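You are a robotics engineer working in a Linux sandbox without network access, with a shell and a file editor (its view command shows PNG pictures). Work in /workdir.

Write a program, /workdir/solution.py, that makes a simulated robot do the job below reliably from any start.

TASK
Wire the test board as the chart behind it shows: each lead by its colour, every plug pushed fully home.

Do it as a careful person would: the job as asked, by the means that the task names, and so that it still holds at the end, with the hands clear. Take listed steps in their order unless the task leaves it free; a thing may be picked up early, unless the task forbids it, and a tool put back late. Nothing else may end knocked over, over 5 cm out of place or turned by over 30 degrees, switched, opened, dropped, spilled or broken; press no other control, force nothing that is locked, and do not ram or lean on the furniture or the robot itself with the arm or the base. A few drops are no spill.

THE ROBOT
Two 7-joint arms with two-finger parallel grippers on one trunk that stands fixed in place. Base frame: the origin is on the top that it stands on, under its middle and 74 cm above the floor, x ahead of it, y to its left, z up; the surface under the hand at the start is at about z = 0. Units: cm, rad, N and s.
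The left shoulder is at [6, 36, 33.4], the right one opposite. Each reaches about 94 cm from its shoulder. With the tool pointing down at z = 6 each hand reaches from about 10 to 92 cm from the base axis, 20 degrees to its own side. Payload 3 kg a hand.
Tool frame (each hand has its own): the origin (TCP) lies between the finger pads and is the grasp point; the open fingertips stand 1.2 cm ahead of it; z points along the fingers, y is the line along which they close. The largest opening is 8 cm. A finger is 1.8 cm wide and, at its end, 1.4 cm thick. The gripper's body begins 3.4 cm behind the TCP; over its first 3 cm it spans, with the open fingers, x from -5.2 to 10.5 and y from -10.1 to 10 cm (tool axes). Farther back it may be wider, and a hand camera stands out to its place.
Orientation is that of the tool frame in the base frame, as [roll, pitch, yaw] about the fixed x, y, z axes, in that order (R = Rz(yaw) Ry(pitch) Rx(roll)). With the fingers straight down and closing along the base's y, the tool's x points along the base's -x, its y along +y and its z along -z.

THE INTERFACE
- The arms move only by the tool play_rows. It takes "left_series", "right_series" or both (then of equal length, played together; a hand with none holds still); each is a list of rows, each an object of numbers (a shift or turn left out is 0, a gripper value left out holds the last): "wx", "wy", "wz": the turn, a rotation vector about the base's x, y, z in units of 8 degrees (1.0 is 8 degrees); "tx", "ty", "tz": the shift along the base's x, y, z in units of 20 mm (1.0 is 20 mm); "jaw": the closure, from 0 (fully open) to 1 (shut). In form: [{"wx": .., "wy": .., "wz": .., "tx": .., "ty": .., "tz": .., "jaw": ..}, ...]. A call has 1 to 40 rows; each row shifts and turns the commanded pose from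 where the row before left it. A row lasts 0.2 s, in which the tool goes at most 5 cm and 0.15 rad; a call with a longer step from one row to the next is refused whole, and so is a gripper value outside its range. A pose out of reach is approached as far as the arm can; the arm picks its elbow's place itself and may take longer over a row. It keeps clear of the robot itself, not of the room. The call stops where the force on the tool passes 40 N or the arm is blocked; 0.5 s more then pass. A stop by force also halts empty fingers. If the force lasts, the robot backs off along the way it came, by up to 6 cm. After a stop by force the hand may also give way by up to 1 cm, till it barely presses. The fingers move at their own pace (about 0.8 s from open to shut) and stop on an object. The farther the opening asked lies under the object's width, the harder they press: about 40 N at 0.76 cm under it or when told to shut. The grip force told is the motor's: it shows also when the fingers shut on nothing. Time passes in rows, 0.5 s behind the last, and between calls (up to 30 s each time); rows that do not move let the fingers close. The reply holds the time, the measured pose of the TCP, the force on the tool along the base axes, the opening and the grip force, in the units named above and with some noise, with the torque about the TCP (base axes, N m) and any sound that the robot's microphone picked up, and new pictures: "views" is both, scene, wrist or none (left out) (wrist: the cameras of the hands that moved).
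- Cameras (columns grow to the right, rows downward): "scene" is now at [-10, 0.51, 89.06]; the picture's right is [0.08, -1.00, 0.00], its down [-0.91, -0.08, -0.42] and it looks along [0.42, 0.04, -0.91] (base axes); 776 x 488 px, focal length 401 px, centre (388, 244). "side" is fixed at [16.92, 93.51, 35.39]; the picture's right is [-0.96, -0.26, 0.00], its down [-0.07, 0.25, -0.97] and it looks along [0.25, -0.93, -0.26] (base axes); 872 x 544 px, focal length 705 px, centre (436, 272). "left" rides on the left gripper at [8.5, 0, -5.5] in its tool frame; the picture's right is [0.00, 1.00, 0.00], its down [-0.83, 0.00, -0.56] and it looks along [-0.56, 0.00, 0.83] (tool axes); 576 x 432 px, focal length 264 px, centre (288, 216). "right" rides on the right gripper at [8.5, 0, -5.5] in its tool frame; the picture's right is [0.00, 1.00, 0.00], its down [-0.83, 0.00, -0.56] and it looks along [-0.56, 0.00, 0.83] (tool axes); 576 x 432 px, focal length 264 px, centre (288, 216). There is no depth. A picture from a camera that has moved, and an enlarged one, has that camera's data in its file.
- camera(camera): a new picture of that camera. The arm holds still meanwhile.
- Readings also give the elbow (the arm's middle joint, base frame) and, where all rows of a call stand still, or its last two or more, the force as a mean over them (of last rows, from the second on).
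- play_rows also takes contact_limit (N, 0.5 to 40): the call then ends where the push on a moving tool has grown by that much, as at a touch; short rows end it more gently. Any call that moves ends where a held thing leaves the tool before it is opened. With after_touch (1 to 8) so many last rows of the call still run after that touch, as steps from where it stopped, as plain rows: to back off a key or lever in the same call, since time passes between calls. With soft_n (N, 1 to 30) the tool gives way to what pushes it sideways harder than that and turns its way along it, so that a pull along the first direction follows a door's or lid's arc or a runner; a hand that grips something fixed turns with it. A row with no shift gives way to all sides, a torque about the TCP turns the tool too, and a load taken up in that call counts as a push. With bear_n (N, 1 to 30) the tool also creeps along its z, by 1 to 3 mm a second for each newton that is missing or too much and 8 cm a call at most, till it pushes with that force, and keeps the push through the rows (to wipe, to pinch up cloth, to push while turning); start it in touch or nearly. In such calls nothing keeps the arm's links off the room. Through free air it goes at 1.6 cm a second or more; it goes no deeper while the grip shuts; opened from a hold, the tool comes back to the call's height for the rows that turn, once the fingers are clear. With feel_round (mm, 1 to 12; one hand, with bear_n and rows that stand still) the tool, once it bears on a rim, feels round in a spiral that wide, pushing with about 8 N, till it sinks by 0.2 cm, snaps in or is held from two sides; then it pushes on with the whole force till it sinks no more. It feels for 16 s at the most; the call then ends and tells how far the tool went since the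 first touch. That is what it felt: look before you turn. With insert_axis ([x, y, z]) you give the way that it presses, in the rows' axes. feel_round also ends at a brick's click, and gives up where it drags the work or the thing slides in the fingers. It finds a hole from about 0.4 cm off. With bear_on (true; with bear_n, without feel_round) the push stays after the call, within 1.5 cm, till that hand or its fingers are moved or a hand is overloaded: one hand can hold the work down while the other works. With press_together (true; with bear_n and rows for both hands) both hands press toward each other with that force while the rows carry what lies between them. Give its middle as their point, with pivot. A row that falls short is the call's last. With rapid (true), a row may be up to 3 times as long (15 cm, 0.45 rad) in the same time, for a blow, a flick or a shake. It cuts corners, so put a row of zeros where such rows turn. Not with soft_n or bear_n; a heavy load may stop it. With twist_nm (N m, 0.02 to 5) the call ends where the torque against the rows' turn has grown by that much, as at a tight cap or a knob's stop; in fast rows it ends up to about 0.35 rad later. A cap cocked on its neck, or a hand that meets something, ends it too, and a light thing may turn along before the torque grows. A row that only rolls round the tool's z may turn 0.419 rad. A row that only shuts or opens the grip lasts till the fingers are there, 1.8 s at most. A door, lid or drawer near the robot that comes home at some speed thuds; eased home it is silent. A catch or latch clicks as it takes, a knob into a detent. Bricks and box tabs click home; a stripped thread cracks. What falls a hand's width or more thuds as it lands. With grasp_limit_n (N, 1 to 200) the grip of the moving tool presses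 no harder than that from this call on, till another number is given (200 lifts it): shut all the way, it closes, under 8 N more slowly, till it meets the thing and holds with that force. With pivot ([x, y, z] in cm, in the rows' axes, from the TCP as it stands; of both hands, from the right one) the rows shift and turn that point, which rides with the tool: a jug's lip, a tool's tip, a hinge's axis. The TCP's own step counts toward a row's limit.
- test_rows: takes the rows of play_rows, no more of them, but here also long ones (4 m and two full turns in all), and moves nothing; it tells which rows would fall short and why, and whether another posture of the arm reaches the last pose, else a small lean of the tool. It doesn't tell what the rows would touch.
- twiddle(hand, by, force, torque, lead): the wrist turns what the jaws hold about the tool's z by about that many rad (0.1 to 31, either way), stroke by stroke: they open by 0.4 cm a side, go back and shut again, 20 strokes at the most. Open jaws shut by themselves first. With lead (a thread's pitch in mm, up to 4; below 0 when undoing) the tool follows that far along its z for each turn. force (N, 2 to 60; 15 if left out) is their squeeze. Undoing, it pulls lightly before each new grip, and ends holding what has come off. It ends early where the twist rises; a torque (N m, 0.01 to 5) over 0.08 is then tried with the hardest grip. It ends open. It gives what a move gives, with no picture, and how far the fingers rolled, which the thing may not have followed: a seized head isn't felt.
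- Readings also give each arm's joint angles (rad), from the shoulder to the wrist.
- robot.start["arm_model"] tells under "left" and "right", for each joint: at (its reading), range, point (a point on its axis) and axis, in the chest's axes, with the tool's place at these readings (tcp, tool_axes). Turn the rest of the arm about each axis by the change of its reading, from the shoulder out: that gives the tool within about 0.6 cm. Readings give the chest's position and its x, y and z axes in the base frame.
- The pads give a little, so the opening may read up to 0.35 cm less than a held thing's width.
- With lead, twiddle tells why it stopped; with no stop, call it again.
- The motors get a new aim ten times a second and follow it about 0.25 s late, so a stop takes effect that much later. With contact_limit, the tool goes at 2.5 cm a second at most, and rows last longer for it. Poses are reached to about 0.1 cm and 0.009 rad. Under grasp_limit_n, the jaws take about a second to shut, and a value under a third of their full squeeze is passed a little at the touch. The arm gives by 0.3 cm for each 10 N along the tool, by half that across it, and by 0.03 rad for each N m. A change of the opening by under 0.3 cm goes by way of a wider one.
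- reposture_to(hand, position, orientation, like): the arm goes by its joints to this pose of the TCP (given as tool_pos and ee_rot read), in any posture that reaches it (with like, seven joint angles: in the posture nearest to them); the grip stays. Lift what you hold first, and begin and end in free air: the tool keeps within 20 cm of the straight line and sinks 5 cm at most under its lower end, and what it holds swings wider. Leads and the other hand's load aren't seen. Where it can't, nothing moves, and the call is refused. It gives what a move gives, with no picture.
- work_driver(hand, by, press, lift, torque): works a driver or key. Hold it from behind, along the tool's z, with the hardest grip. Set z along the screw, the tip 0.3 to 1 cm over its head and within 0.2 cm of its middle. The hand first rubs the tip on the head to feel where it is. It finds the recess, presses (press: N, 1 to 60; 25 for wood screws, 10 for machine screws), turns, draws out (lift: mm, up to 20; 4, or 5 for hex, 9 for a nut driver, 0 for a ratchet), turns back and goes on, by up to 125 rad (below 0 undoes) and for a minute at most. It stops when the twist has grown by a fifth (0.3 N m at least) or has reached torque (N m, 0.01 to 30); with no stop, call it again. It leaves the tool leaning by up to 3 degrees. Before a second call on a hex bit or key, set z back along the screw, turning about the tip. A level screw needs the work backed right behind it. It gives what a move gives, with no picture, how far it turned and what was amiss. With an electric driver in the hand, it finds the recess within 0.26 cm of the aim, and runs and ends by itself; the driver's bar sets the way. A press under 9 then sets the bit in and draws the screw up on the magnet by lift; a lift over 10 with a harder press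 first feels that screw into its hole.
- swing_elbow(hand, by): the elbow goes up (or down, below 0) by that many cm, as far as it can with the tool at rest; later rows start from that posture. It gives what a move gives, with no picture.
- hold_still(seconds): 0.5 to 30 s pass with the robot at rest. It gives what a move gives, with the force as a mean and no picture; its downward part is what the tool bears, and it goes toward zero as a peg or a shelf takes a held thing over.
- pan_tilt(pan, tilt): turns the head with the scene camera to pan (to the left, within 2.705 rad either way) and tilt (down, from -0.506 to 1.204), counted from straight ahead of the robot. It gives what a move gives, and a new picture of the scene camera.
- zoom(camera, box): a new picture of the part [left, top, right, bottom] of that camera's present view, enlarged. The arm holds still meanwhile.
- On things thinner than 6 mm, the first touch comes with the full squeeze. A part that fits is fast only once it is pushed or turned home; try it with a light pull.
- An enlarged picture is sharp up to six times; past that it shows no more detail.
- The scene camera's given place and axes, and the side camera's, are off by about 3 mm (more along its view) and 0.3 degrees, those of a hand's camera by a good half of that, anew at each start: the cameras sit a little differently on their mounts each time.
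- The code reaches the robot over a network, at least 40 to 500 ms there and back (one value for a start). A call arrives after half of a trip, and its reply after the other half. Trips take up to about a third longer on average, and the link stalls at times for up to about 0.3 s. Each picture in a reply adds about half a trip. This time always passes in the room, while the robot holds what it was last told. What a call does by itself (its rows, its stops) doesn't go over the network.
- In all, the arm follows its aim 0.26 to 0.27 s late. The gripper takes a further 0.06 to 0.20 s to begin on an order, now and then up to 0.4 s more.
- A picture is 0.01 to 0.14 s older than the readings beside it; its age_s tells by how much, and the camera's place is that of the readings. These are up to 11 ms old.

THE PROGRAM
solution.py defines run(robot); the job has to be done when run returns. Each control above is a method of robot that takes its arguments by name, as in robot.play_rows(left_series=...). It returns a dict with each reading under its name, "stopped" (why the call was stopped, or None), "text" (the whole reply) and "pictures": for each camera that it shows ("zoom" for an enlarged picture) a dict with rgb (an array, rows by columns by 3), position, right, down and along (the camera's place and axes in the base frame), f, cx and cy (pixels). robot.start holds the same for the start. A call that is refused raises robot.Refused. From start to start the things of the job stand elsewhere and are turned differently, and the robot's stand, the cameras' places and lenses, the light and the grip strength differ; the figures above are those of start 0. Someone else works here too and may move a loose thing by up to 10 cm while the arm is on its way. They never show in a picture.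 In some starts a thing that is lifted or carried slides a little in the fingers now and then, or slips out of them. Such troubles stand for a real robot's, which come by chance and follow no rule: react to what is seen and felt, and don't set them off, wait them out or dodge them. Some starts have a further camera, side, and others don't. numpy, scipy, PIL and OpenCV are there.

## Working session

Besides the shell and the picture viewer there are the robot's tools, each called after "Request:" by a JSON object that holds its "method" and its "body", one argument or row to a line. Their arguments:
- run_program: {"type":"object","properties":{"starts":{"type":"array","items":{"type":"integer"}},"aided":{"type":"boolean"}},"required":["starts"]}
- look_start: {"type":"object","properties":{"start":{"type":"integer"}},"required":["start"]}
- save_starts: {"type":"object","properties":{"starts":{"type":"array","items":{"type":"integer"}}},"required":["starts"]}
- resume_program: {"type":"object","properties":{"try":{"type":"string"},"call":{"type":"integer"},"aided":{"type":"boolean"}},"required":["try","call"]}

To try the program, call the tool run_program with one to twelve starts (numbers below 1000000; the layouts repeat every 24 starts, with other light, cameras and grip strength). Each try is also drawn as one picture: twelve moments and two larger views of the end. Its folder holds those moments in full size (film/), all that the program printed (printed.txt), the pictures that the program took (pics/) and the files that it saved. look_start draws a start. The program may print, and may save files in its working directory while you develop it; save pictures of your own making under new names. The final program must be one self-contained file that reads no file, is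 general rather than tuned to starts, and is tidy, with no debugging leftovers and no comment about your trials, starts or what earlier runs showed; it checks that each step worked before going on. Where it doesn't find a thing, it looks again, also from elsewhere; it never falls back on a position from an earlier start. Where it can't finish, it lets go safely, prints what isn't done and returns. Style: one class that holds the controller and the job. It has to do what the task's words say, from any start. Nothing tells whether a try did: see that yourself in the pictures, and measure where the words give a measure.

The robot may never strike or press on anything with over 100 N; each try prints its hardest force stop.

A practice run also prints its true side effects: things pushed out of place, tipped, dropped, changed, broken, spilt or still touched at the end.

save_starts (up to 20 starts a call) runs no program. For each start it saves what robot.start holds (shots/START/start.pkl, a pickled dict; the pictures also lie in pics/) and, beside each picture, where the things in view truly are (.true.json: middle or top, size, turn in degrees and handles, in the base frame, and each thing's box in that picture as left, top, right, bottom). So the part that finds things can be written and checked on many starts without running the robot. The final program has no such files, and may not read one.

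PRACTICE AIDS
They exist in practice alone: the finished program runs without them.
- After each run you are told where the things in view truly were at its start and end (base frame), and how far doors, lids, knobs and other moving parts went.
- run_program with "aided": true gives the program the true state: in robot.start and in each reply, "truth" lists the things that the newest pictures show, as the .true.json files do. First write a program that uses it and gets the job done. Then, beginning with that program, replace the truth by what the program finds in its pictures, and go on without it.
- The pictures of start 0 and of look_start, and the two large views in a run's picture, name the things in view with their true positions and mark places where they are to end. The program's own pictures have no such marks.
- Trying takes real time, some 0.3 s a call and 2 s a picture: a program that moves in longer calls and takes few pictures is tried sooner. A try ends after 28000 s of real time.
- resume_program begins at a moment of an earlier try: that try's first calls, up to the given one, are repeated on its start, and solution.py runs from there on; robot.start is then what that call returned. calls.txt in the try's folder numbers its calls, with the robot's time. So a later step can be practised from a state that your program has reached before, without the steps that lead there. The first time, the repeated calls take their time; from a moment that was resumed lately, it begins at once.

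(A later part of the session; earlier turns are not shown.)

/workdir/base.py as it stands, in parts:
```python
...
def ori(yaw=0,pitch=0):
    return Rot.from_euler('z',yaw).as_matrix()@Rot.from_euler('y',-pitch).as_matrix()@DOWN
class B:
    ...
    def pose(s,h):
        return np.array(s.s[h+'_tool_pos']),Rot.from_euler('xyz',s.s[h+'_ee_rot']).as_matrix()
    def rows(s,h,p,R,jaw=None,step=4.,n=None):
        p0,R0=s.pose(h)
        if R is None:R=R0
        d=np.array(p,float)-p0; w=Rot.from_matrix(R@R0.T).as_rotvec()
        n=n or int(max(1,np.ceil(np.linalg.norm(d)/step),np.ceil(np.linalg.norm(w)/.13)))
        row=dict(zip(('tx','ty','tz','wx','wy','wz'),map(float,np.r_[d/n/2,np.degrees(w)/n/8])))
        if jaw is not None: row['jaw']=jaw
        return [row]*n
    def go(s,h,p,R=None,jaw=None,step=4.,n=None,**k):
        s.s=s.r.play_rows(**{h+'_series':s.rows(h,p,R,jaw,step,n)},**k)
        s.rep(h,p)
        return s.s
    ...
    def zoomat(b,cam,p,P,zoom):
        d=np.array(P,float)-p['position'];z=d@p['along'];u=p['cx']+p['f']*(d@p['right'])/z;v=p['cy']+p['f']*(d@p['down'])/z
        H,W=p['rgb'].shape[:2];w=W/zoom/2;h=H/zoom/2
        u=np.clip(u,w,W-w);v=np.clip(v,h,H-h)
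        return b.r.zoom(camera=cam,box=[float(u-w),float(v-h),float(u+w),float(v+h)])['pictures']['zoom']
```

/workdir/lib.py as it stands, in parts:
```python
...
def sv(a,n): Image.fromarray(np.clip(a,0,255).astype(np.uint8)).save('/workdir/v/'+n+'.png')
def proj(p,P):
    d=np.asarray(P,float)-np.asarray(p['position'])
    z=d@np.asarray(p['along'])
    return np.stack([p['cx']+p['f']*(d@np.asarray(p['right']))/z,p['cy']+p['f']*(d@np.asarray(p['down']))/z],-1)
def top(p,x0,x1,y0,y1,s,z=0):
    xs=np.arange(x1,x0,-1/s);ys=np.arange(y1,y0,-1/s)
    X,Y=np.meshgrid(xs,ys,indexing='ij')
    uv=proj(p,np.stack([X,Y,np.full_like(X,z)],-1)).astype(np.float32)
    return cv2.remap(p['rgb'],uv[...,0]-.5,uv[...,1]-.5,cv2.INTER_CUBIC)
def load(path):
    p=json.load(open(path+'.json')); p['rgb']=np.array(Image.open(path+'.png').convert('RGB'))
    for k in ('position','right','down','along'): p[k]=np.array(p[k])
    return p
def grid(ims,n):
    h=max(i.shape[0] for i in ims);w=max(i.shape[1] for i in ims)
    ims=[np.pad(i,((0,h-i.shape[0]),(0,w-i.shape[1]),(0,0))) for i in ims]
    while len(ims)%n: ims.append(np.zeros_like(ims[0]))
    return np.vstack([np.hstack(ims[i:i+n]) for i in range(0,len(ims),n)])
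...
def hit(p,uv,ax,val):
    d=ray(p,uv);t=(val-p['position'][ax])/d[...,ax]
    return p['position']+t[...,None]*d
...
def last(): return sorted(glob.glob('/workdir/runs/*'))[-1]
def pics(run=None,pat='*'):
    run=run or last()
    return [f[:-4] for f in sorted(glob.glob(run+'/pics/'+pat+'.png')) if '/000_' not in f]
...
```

View /workdir/v/a.png

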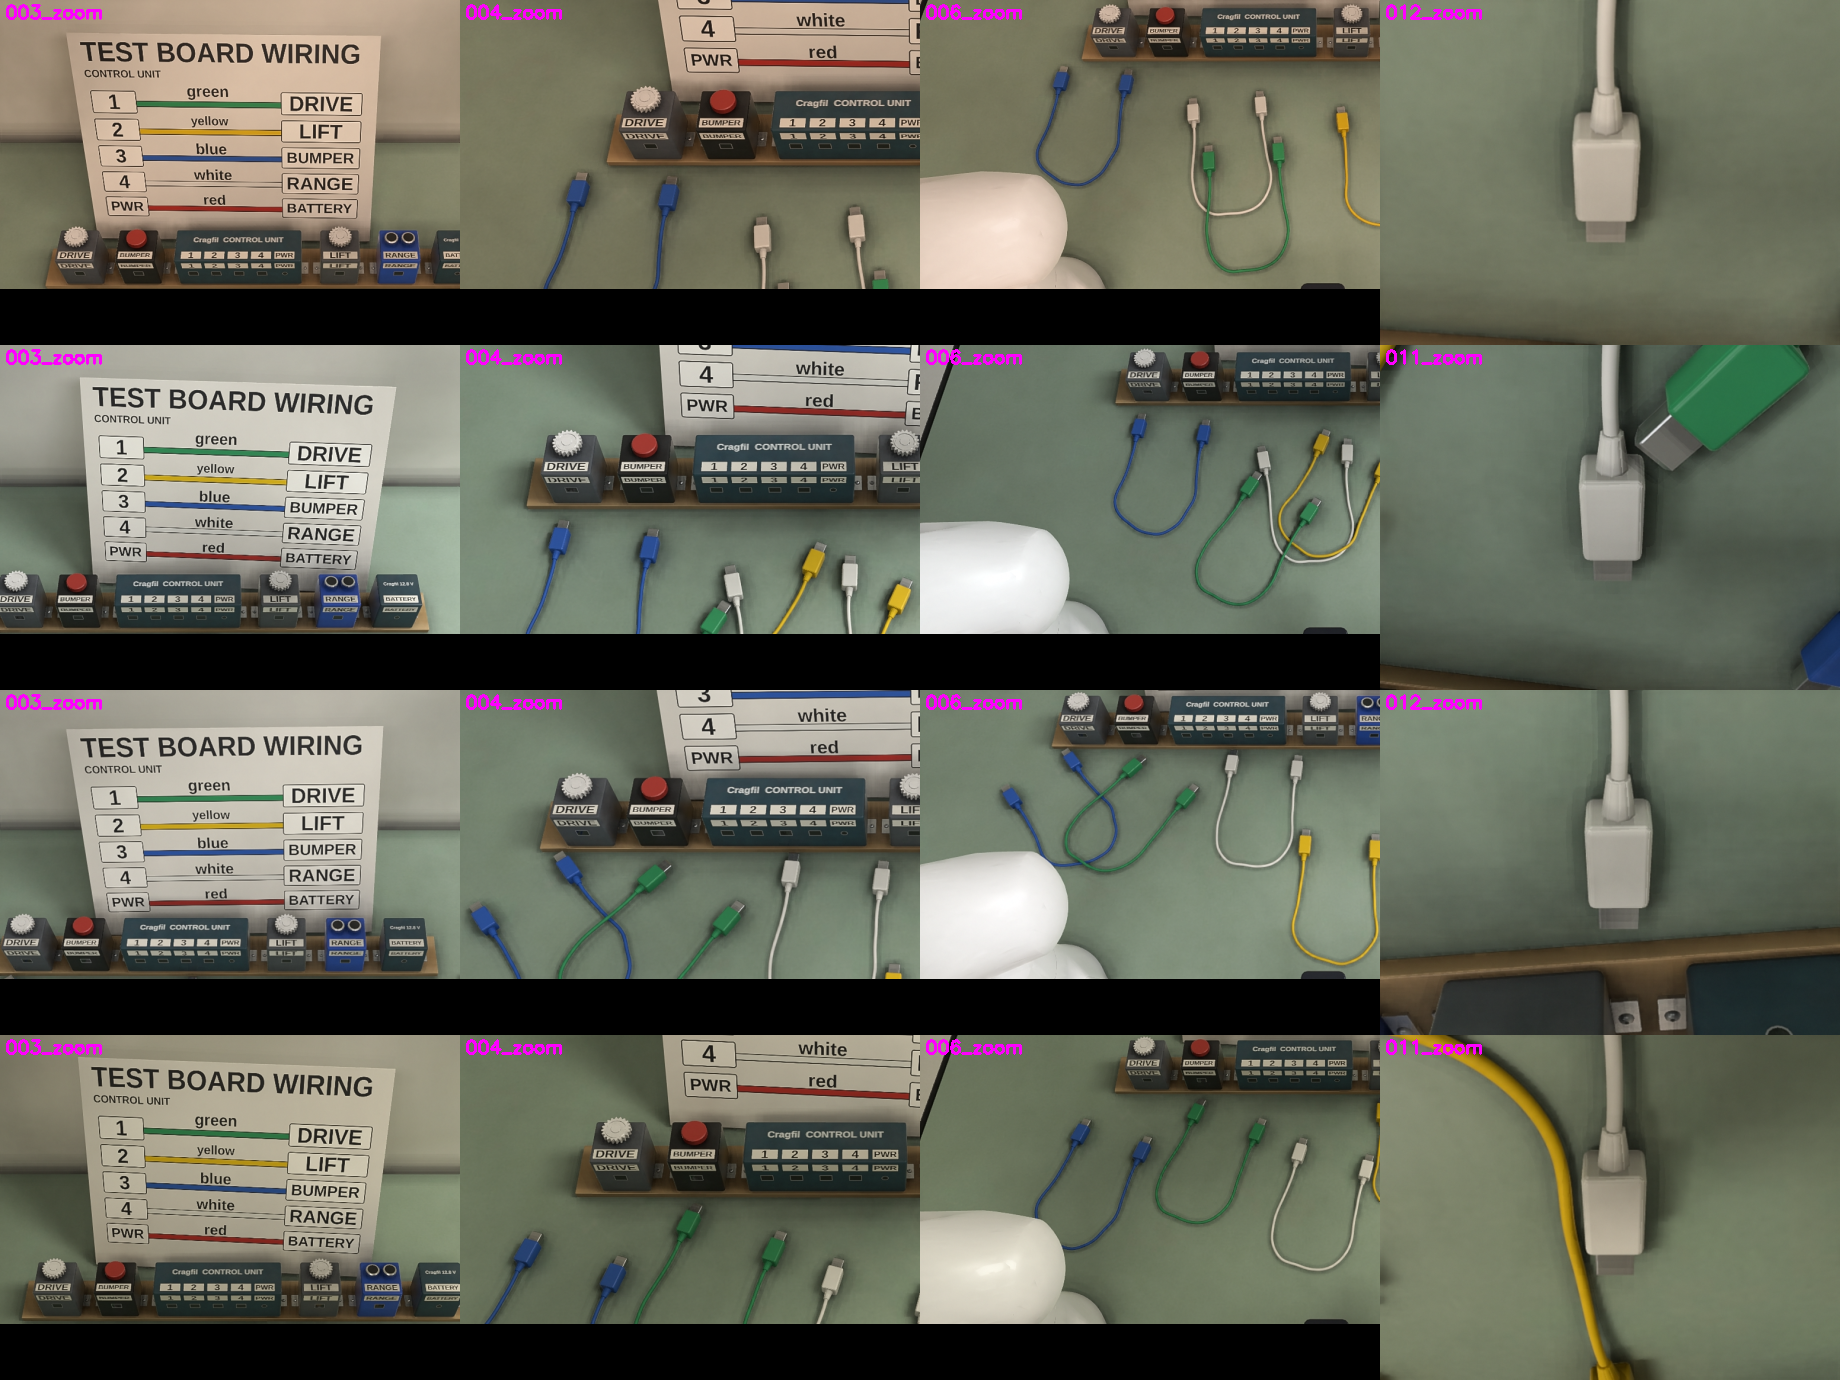

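```bash
cd /workdir; cat > t1.py <<'E'
from lib import *
np.set_printoptions(precision=2,suppress=True,linewidth=200)
res={}
for s in range(1,13):
    f=pics('runs/008_start%d'%s)
    T=json.load(open(f'shots/{s}/pics/000_scene.true.json'))['things']
    row=[]
    for k in (4,5,6,7,8):
        p=load(f[k]); L=np.log(p['rgb'].astype(float)+4)
        v,u=np.mgrid[0:L.shape[0]:4,0:L.shape[1]:4]
        P=hit(p,np.stack([u,v],-1),2,0); ok=(P[...,0]>22)&(P[...,0]<42)&(abs(P[...,1])<45)
        m=np.median(L[::4,::4][ok],0); row.append(np.r_[m[0]-m[1],m[2]-m[1],np.exp(m[1])])
        for t in T:
            if 'plug' in t['name'] and k in(4,5,7):
                uv=proj(p,np.array(t['centre'])+[0,0,.6]).astype(int)
                if 5<uv[0]<L.shape[1]-5 and 5<uv[1]<L.shape[0]-5:
                    c=np.median(L[uv[1]-2:uv[1]+3,uv[0]-2:uv[0]+3].reshape(-1,3),0)-m
                    res.setdefault((t['name'],k==7),[]).append([c[0]-c[1],c[2]-c[1],c.mean()])
    print(s,*row)
for k,v in sorted(res.items()): v=np.array(v);print(k,len(v),np.percentile(v,[5,50,95],axis=0).T.ravel())
E
python3 t1.py
```

```text
1 [  0.    -0.23 120.  ] [  0.02  -0.22 138.  ] [ -0.06  -0.19 124.  ] [ -0.04  -0.19 123.  ] [ -0.06  -0.19 130.  ]
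2 [ -0.11  -0.15 119.  ] [ -0.08  -0.14 144.  ] [ -0.07  -0.16 109.  ] [-0.05 -0.11 94.  ] [ -0.08  -0.17 133.  ]
3 [ -0.07  -0.18 111.  ] [ -0.04  -0.17 149.  ] [ -0.11  -0.12 143.  ] [ -0.13  -0.12 144.  ] [ -0.12  -0.14 138.  ]
4 [ -0.03  -0.21 105.  ] [ -0.02  -0.22 128.  ] [ -0.03  -0.21 132.  ] [ -0.05  -0.2  130.  ] [ -0.04  -0.2  131.  ]
5 [ -0.09  -0.15 131.  ] [ -0.06  -0.15 153.  ] [ -0.08  -0.14 131.  ] [ -0.09  -0.13 143.  ] [ -0.09  -0.13 139.  ]
6 [ -0.11  -0.13 122.  ] [ -0.08  -0.12 167.  ] [ -0.12  -0.14 112.  ] [ -0.13  -0.16 110.  ] [ -0.09  -0.15 141.  ]
7 [ -0.14  -0.16 101.  ] [ -0.12  -0.14 120.  ] [ -0.08  -0.17 119.  ] [ -0.11  -0.14 106.  ] [ -0.11  -0.15 120.  ]
8 [ -0.12  -0.16 124.  ] [ -0.1   -0.15 145.  ] [ -0.11  -0.17 155.  ] [ -0.11  -0.15 144.  ] [ -0.11  -0.16 152.  ]
9 [ -0.11  -0.15 133.  ] [ -0.08  -0.14 157.  ] [ -0.1   -0.16 132.  ] [ -0.1   -0.14 126.  ] [ -0.1   -0.15 135.  ]
10 [ -0.09  -0.22 108.  ] [ -0.05  -0.22 141.  ] [ -0.04  -0.23 109.  ] [ -0.07  -0.23 127.  ] [ -0.06  -0.23 109.  ]
11 [ -0.11  -0.17 124.  ] [ -0.08  -0.17 149.  ] [ -0.1   -0.16 168.  ] [ -0.11  -0.16 127.  ] [ -0.1   -0.16 171.  ]
12 [ -0.06  -0.19 117.  ] [ -0.05  -0.18 138.  ] [ -0.13  -0.16 136.  ] [ -0.14  -0.15 133.  ] [ -0.15  -0.16 124.  ]
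('blue plug', False) 24 [-0.47 -0.41 -0.05  0.16  0.74  0.77 -0.54 -0.39 -0.32]
('blue plug', True) 1 [-0.44 -0.44 -0.44  0.68  0.68  0.68 -0.39 -0.39 -0.39]
('green plug', False) 29 [-0.81 -0.77 -0.71 -0.34 -0.31 -0.29 -0.57 -0.44 -0.29]
('green plug', True) 1 [-0.82 -0.82 -0.82 -0.29 -0.29 -0.29 -0.29 -0.29 -0.29]
('red plug', False) 24 [ 0.86  1.05  1.12 -0.02  0.04  0.06 -0.84 -0.41 -0.23]
('white plug', False) 37 [0.09 0.11 0.13 0.08 0.09 0.1  0.18 0.37 0.55]
('white plug', True) 12 [0.11 0.12 0.14 0.05 0.09 0.11 0.31 0.41 0.48]
('yellow plug', False) 30 [ 0.27  0.28  0.31 -1.48 -1.35 -0.93 -0.52 -0.22 -0.02]
('yellow plug', True) 2 [ 0.3   0.3   0.3  -1.4  -1.33 -1.26 -0.36 -0.24 -0.12]
```

```bash
cd /workdir; cat base.py - > solution.py <<'E'
def run(robot):
    b=B(robot)
    b.go('left',[40,24,32]);b.go('left',[30,48,32])
    # hand seen edge-on and broadside by the side camera
    for yaw in (15,105):
        b.go('left',[33,50,26],ori(np.radians(yaw)))
        b.go('left',[33,50,26],ori(np.radians(yaw)),jaw=.79,n=5)
        p=robot.camera(camera='side')['pictures']['side']
        b.zoomat('side',p,[31,50,31],2.6)
        pickle.dump(b.pose('left'),open(f'p{yaw}.pkl','wb'))
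E
```

```text
(no output)
```

Request:
{"method": "run_program", "body": {
  "starts": [0]
}}

```text
start 0: the program ran to its end; ended at 13 s after 10 calls; force stops 0; side effects: none; picture: runs/009_start0/film.png
truly, at the start (base frame, cm): green lead middle [29.9, 10.4, 0.3]; green plug middle [36.0, 20.1, 0.8], turned -54.0 degrees; green plug middle [42.1, 11.6, 0.8], turned -54.0 degrees; yellow lead middle [16.2, -4.6, 0.5]; yellow plug middle [27.2, -1.6, 0.8], turned -100.0 degrees; yellow plug middle [26.4, -10.4, 0.8], turned -95.0 degrees; blue lead middle [26.5, 30.4, 0.3]; blue plug middle [34.0, 39.6, 0.8], turned -65.0 degrees; blue plug middle [38.3, 30.2, 0.8], turned -65.0 degrees; white lead middle [22.0, -4.0, 0.3]; white plug middle [30.7, 4.0, 0.8], turned -76.0 degrees; white plug middle [33.7, -6.0, 0.8], turned -72.0 degrees; red lead middle [14.3, -17.6, 0.3]; red plug middle [26.0, -17.2, 0.8], turned -115.0 degrees; red plug middle [21.7, -26.7, 0.8], turned -115.0 degrees; wiring chart middle [64.0, 2.1, 13.3], turned -89.0 degrees
truly, at the end (base frame, cm): green lead middle [29.9, 10.4, 0.3]; green plug middle [36.0, 20.1, 0.8], turned -54.0 degrees; green plug middle [42.1, 11.6, 0.8], turned -54.0 degrees; yellow lead middle [16.2, -4.6, 0.5]; yellow plug middle [27.2, -1.6, 0.8], turned -100.0 degrees; yellow plug middle [26.4, -10.4, 0.8], turned -95.0 degrees; blue lead middle [26.5, 30.4, 0.3]; blue plug middle [34.0, 39.6, 0.8], turned -65.0 degrees; blue plug middle [38.3, 30.2, 0.8], turned -65.0 degrees; white lead middle [22.0, -4.0, 0.3]; white plug middle [30.7, 4.0, 0.8], turned -76.0 degrees; white plug middle [33.7, -6.0, 0.8], turned -72.0 degrees; red lead middle [14.3, -17.6,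 0.3]; red plug middle [26.0, -17.2, 0.8], turned -115.0 degrees; red plug middle [21.7, -26.7, 0.8], turned -115.0 degrees; wiring chart middle [64.0, 2.1, 13.3], turned -89.0 degrees
1.8 left aim [40 24 32] at [40.05, 23.91, 32.19] [3.141, 0.002, -3.142] F [-0.4, -0.5, 0.5] w 8.0 0.0 None q [0.206, -0.579, 0.127, 2.655, 0.08, 1.061, 0.274]
4.0 left aim [30 48 32] at [29.68, 47.99, 31.71] [-3.14, 0.0, -3.142] F [-0.2, -0.6, 0.4] w 8.0 0.1 None q [-0.152, -0.993, -0.297, 2.883, -0.26, 1.243, -0.234]
5.3 left aim [33 50 26] at [33.32, 50.11, 25.98] [-3.138, -0.002, -2.877] F [0.6, -0.5, -0.2] w 8.0 0.2 None q [-0.195, -0.717, -0.309, 2.896, -0.244, 0.956, -0.023]
7.0 left aim [33 50 26] at [33.02, 50.05, 25.96] [3.138, 0.002, -2.878] F [0.6, 0.9, -1.0] w 1.72 0.0 None q [-0.201, -0.731, -0.305, 2.904, -0.251, 0.958, -0.021]
10.7 left aim [33 50 26] at [33.03, 49.99, 26.17] [3.136, 0.002, -1.311] F [0.5, -0.6, 0.3] w 1.72 0.0 None q [-0.501, -0.705, 0.028, 2.904, 0.019, 0.946, 1.34]
12.5 left aim [33 50 26] at [32.91, 49.95, 26.01] [-3.138, 0.0, -1.314] F [0.3, 1.0, -0.1] w 1.72 0.1 None q [-0.501, -0.714, 0.023, 2.915, 0.019, 0.935, 1.333]
```

```bash
cd /workdir; python3 -c "
from lib import *
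f=pics(pat='*zoom');ims=[]
for g,y in zip(f,(15,105)):
    p=load(g);t,R=pickle.load(open(last()+f'/p{y}.pkl','rb'));s=36
    a=np.arange(-11,11,1/s);z=np.arange(-11,2.5,1/s);Z,A=np.meshgrid(z,a,indexing='ij')
    P=t+Z[...,None]*R[:,2]+A[...,None]*R[:,0 if y==15 else 1]
    uv=proj(p,P).astype(np.float32);im=cv2.remap(p['rgb'],uv[...,0],uv[...,1],1)
    for i in range(-11,11): cv2.line(im,((i+11)*s,0),((i+11)*s,999),(255,0,0) if i==0 else (0,200,255) if i%5==0 else (150,150,255),1); cv2.line(im,(0,(i+11)*s),(999,(i+11)*s),(255,0,0) if i==0 else (0,200,255) if i%5==0 else (150,150,255),1)
    ims.append(im)
sv(grid(ims,2),'a')"
```

```text
(no output)
```

View /workdir/v/a.png

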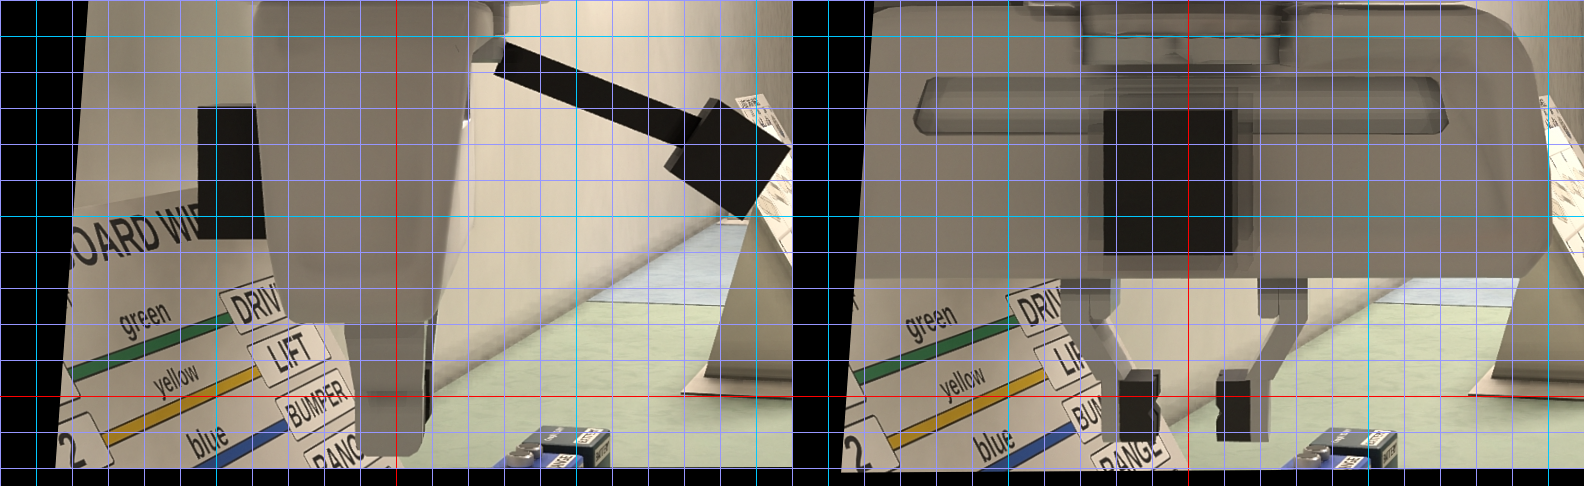

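```bash
cd /workdir; cat base.py - > solution.py <<'E'
def run(robot):
    b=B(robot); h='left'
    def T(p,R):
        return robot.test_rows(left_series=b.rows(h,p,R,n=8))
    r=T([30,38,2],ori(0,.31));print({k:v for k,v in r.items() if not k.startswith(('left_','right_'))})
    r=T([30,10,2],ori(0,.31));print({k:v for k,v in r.items() if not k.startswith(('left_','right_'))})
    r=T([30,-50,2],ori(0,.31));print({k:v for k,v in r.items() if not k.startswith(('left_','right_'))})
    def q(f,*a,**k):
        import io,contextlib
        with contextlib.redirect_stdout(io.StringIO()): return f(*a,**k)
    for dy,dz in ((.12,0),(.2,0),(.28,0),(0,.14),(0,.22),(0,-.15),(0,-.22),(0,-.3),(.15,.15)):
        for i in range(2): q(b.go,h,[41.8,28.01+dy,4.8+dz],ori(0,.208),n=3)
        s=q(b.rel,h,[1.3,0,0],5,2,contact_limit=7)
        print(dy,dz,s['left_tool_pos'],s['left_contact_force'],s['stopped'])
        q(b.rel,h,[-1.3,0,0],5,1)
    for i in range(2): q(b.go,h,[42.2,28.01+.3,4.8+.2],ori(0,.208),n=3)
    s=robot.play_rows(left_series=[{'tx':0}]*3,bear_n=18,feel_round=5,insert_axis=[1,0,0])
    print({k:v for k,v in s.items() if k not in('text','pictures') and not k.startswith(('right','chest','head'))})
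E
```

```text
(no output)
```

Request:
{"method": "resume_program", "body": {
  "try": "005_start0",
  "call": 27
}}

```text
start 0: the program ran to its end; ended at 97 s after 42 calls; force stops 0; side effects: test green lead a is still touched; picture: runs/010_start0/film.png
truly, at the start (base frame, cm): green lead middle [29.9, 10.4, 0.3]; green plug middle [36.0, 20.1, 0.8], turned -54.0 degrees; green plug middle [42.1, 11.6, 0.8], turned -54.0 degrees; yellow lead middle [16.2, -4.6, 0.5]; yellow plug middle [27.2, -1.6, 0.8], turned -100.0 degrees; yellow plug middle [26.4, -10.4, 0.8], turned -95.0 degrees; blue lead middle [26.5, 30.4, 0.3]; blue plug middle [34.0, 39.6, 0.8], turned -65.0 degrees; blue plug middle [38.3, 30.2, 0.8], turned -65.0 degrees; white lead middle [22.0, -4.0, 0.3]; white plug middle [30.7, 4.0, 0.8], turned -76.0 degrees; white plug middle [33.7, -6.0, 0.8], turned -72.0 degrees; red lead middle [14.3, -17.6, 0.3]; red plug middle [26.0, -17.2, 0.8], turned -115.0 degrees; red plug middle [21.7, -26.7, 0.8], turned -115.0 degrees; wiring chart middle [64.0, 2.1, 13.3], turned -89.0 degrees
truly, at the end (base frame, cm): green lead middle [32.8, 21.9, 1.3]; green plug middle [43.7, 28.0, 4.1], turned -91.0 degrees; green plug middle [42.2, 12.1, 0.8], turned -103.0 degrees; yellow lead middle [16.2, -4.6, 0.5]; yellow plug middle [27.2, -1.6, 0.8], turned -100.0 degrees; yellow plug middle [26.4, -10.4, 0.8], turned -95.0 degrees; blue lead middle [26.5, 30.4, 0.3]; blue plug middle [34.0, 39.6, 0.8], turned -65.0 degrees; blue plug middle [38.3, 30.2, 0.8], turned -65.0 degrees; white lead middle [22.0, -4.0, 0.3]; white plug middle [30.7, 4.0, 0.8], turned -76.0 degrees; white plug middle [33.7, -6.0, 0.8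], turned -72.0 degrees; red lead middle [14.3, -17.6, 0.3]; red plug middle [26.0, -17.2, 0.8], turned -115.0 degrees; red plug middle [21.7, -26.7, 0.8], turned -115.0 degrees; wiring chart middle [64.0, 2.1, 13.3], turned -89.0 degrees
w lies on the row's line, as far along as the tool got
0.2 0 [42.29, 28.26, 4.72] [-2.2, -0.3, -0.6] stopped in row 4 (left hand): the force on the tool changed by as much as was asked; the commanded pose now lies on the row's line, as far along as the tool got
0.28 0 [42.29, 28.21, 4.71] [-1.9, -0.5, -0.6] stopped in row 4 (left hand): the force on the tool changed by as much as was asked; the commanded pose now lies on the row's line, as far along as the tool got
0 0.14 [42.34, 28.11, 4.87] [-0.2, -1.1, -0.1] stopped in row 4 (left hand): the force on the tool changed by as much as was asked; the commanded pose now lies on the row's line, as far along as the tool got
0 0.22 [42.44, 27.98, 4.89] [-0.3, 1.0, -3.8] stopped in row 5 (left hand): the force on the tool changed by as much as was asked; the commanded pose now lies on the row's line, as far along as the tool got
0 -0.15 [42.3, 28.14, 4.49] [-1.4, -0.7, 0.4] stopped in row 4 (left hand): the force on the tool changed by as much as was asked; the commanded pose now lies on the row's line, as far along as the tool got
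0 -0.22 [42.29, 28.03, 4.48] [-1.8, 0.7, 0.5] stopped in row 4 (left hand): the force on the tool changed by as much as was asked; the commanded pose now lies on the row's line, as far along as the tool got
0 -0.3 [42.3, 28.04, 4.46] [-2.4, -0.7, 0.0] stopped in row 5 (left hand): the force on the tool changed by as much as was asked; the commanded pose now lies on the row's line, as far along as the tool got
0.15 0.15 [42.6, 28.05, 4.9] [-0.6, -1.8, -2.4] stopped in row 5 (left hand): the force on the tool changed by as much as was asked; the commanded pose now lies on the row's line, as far along as the tool got
{'stopped': 'stopped in row 3 (left hand): it sank and bears again, or is held from two sides; the commanded pose is now the measured one', 'time_s': 96.5, 'left_tool_pos': [43.59, 28.05, 4.86], 'left_ee_rot': [-3.131, 0.189, 3.13], 'left_contact_force': [-0.8, 0.2, 0.4], 'left_mean force': [-7.35, -0.75, 0.6], 'left_torque': [-0.02, -0.06, 0.08], 'left_width': 1.62, 'left_grip_force': 40.4, 'left_joint angles': [-1.468, -0.754, 2.03, 2.656, 1.716, 0.548, -0.953], 'left_elbow': [10.86, 11.17, 53.68], "left joints allow a turn about the tool's z of": [2.618, -2.967], 'the left tool went since the first touch': [1.28, -0.33, -0.09], 'heard': 'snap', 'stopped in row 3 (left hand)': 'it sank and bears again, or is held from two sides; the commanded pose is now the measured one'}
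```

```bash
cd /workdir; head -c 2200 runs/010*/printed.txt
```

```text
{'stopped': None, 'text': 'every row is in reach', 'every row is in reach': '', 'pictures': {}}
{'stopped': None, 'text': 'every row is in reach', 'every row is in reach': '', 'pictures': {}}
{'stopped': None, 'text': 'left hand would fall short: row 6, 7, 8 (row 6: the arm would meet the other arm; short by 4.7 cm and 0.0 rad; no clear posture reaches the last pose from here)', 'left hand would fall short': 'row 6, 7, 8 (row 6: the arm would meet the other arm; short by 4.7 cm and 0.0 rad; no clear posture reaches the last pose from here)', 'pictures': {}}
0.12 0 [42.3, 28.14, 4.82] [-2.5, 0.3, -0.2] stopped in row 4 (left hand): the force on the tool changed by as much as was asked; the commanded pose now lies on the row's line, as far along as the tool got
0.2 0 [42.29, 28.26, 4.72] [-2.2, -0.3, -0.6] stopped in row 4 (left hand): the force on the tool changed by as much as was asked; the commanded pose now lies on the row's line, as far along as the tool got
0.28 0 [42.29, 28.21, 4.71] [-1.9, -0.5, -0.6] stopped in row 4 (left hand): the force on the tool changed by as much as was asked; the commanded pose now lies on the row's line, as far along as the tool got
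0 0.14 [42.34, 28.11, 4.87] [-0.2, -1.1, -0.1] stopped in row 4 (left hand): the force on the tool changed by as much as was asked; the commanded pose now lies on the row's line, as far along as the tool got
0 0.22 [42.44, 27.98, 4.89] [-0.3, 1.0, -3.8] stopped in row 5 (left hand): the force on the tool changed by as much as was asked; the commanded pose now lies on the row's line, as far along as the tool got
0 -0.15 [42.3, 28.14, 4.49] [-1.4, -0.7, 0.4] stopped in row 4 (left hand): the force on the tool changed by as much as was asked; the commanded pose now lies on the row's line, as far along as the tool got
0 -0.22 [42.29, 28.03, 4.48] [-1.8, 0.7, 0.5] stopped in row 4 (left hand): the force on the tool changed by as much as was asked; the commanded pose now lies on the row's line, as far along as the tool got
0 -0.3 [42.3, 28.04, 4.46] [-2.4, -0.7, 0.0] stopped in row 5 (left hand): the force on the tool changed by as much as was asked; the commanded pose now lies on the row's line, as far al
```

```bash
cd /workdir; python3 -c "
from lib import *
L=lambda n:load('runs/003_start0/pics/'+n)
ims=[]
for p,z in((L('008_left'),7),(L('008_left'),1),(L('001_zoom'),7),(L('002_zoom'),7),(L('001_zoom'),1),(L('002_zoom'),1)):
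    im=top(p,42,53,-33,35,20,z)
    for y in range(-32,35,2): cv2.line(im,((35-y)*20,0),((35-y)*20,8),(255,255,0));cv2.putText(im,str(y),((35-y)*20,20),0,.35,(255,255,0))
    for x in range(43,53): cv2.line(im,(0,(53-x)*20),(1400,(53-x)*20),(255,255,0) if x%5==0 else (90,90,0))
    ims.append(im)
ims[2]=np.where(ims[2]>0,ims[2],ims[3]);ims[4]=np.where(ims[4]>0,ims[4],ims[5])
sv(np.vstack([ims[i] for i in (0,1,2,4)]),'a')
"
```

```text
(no output)
```

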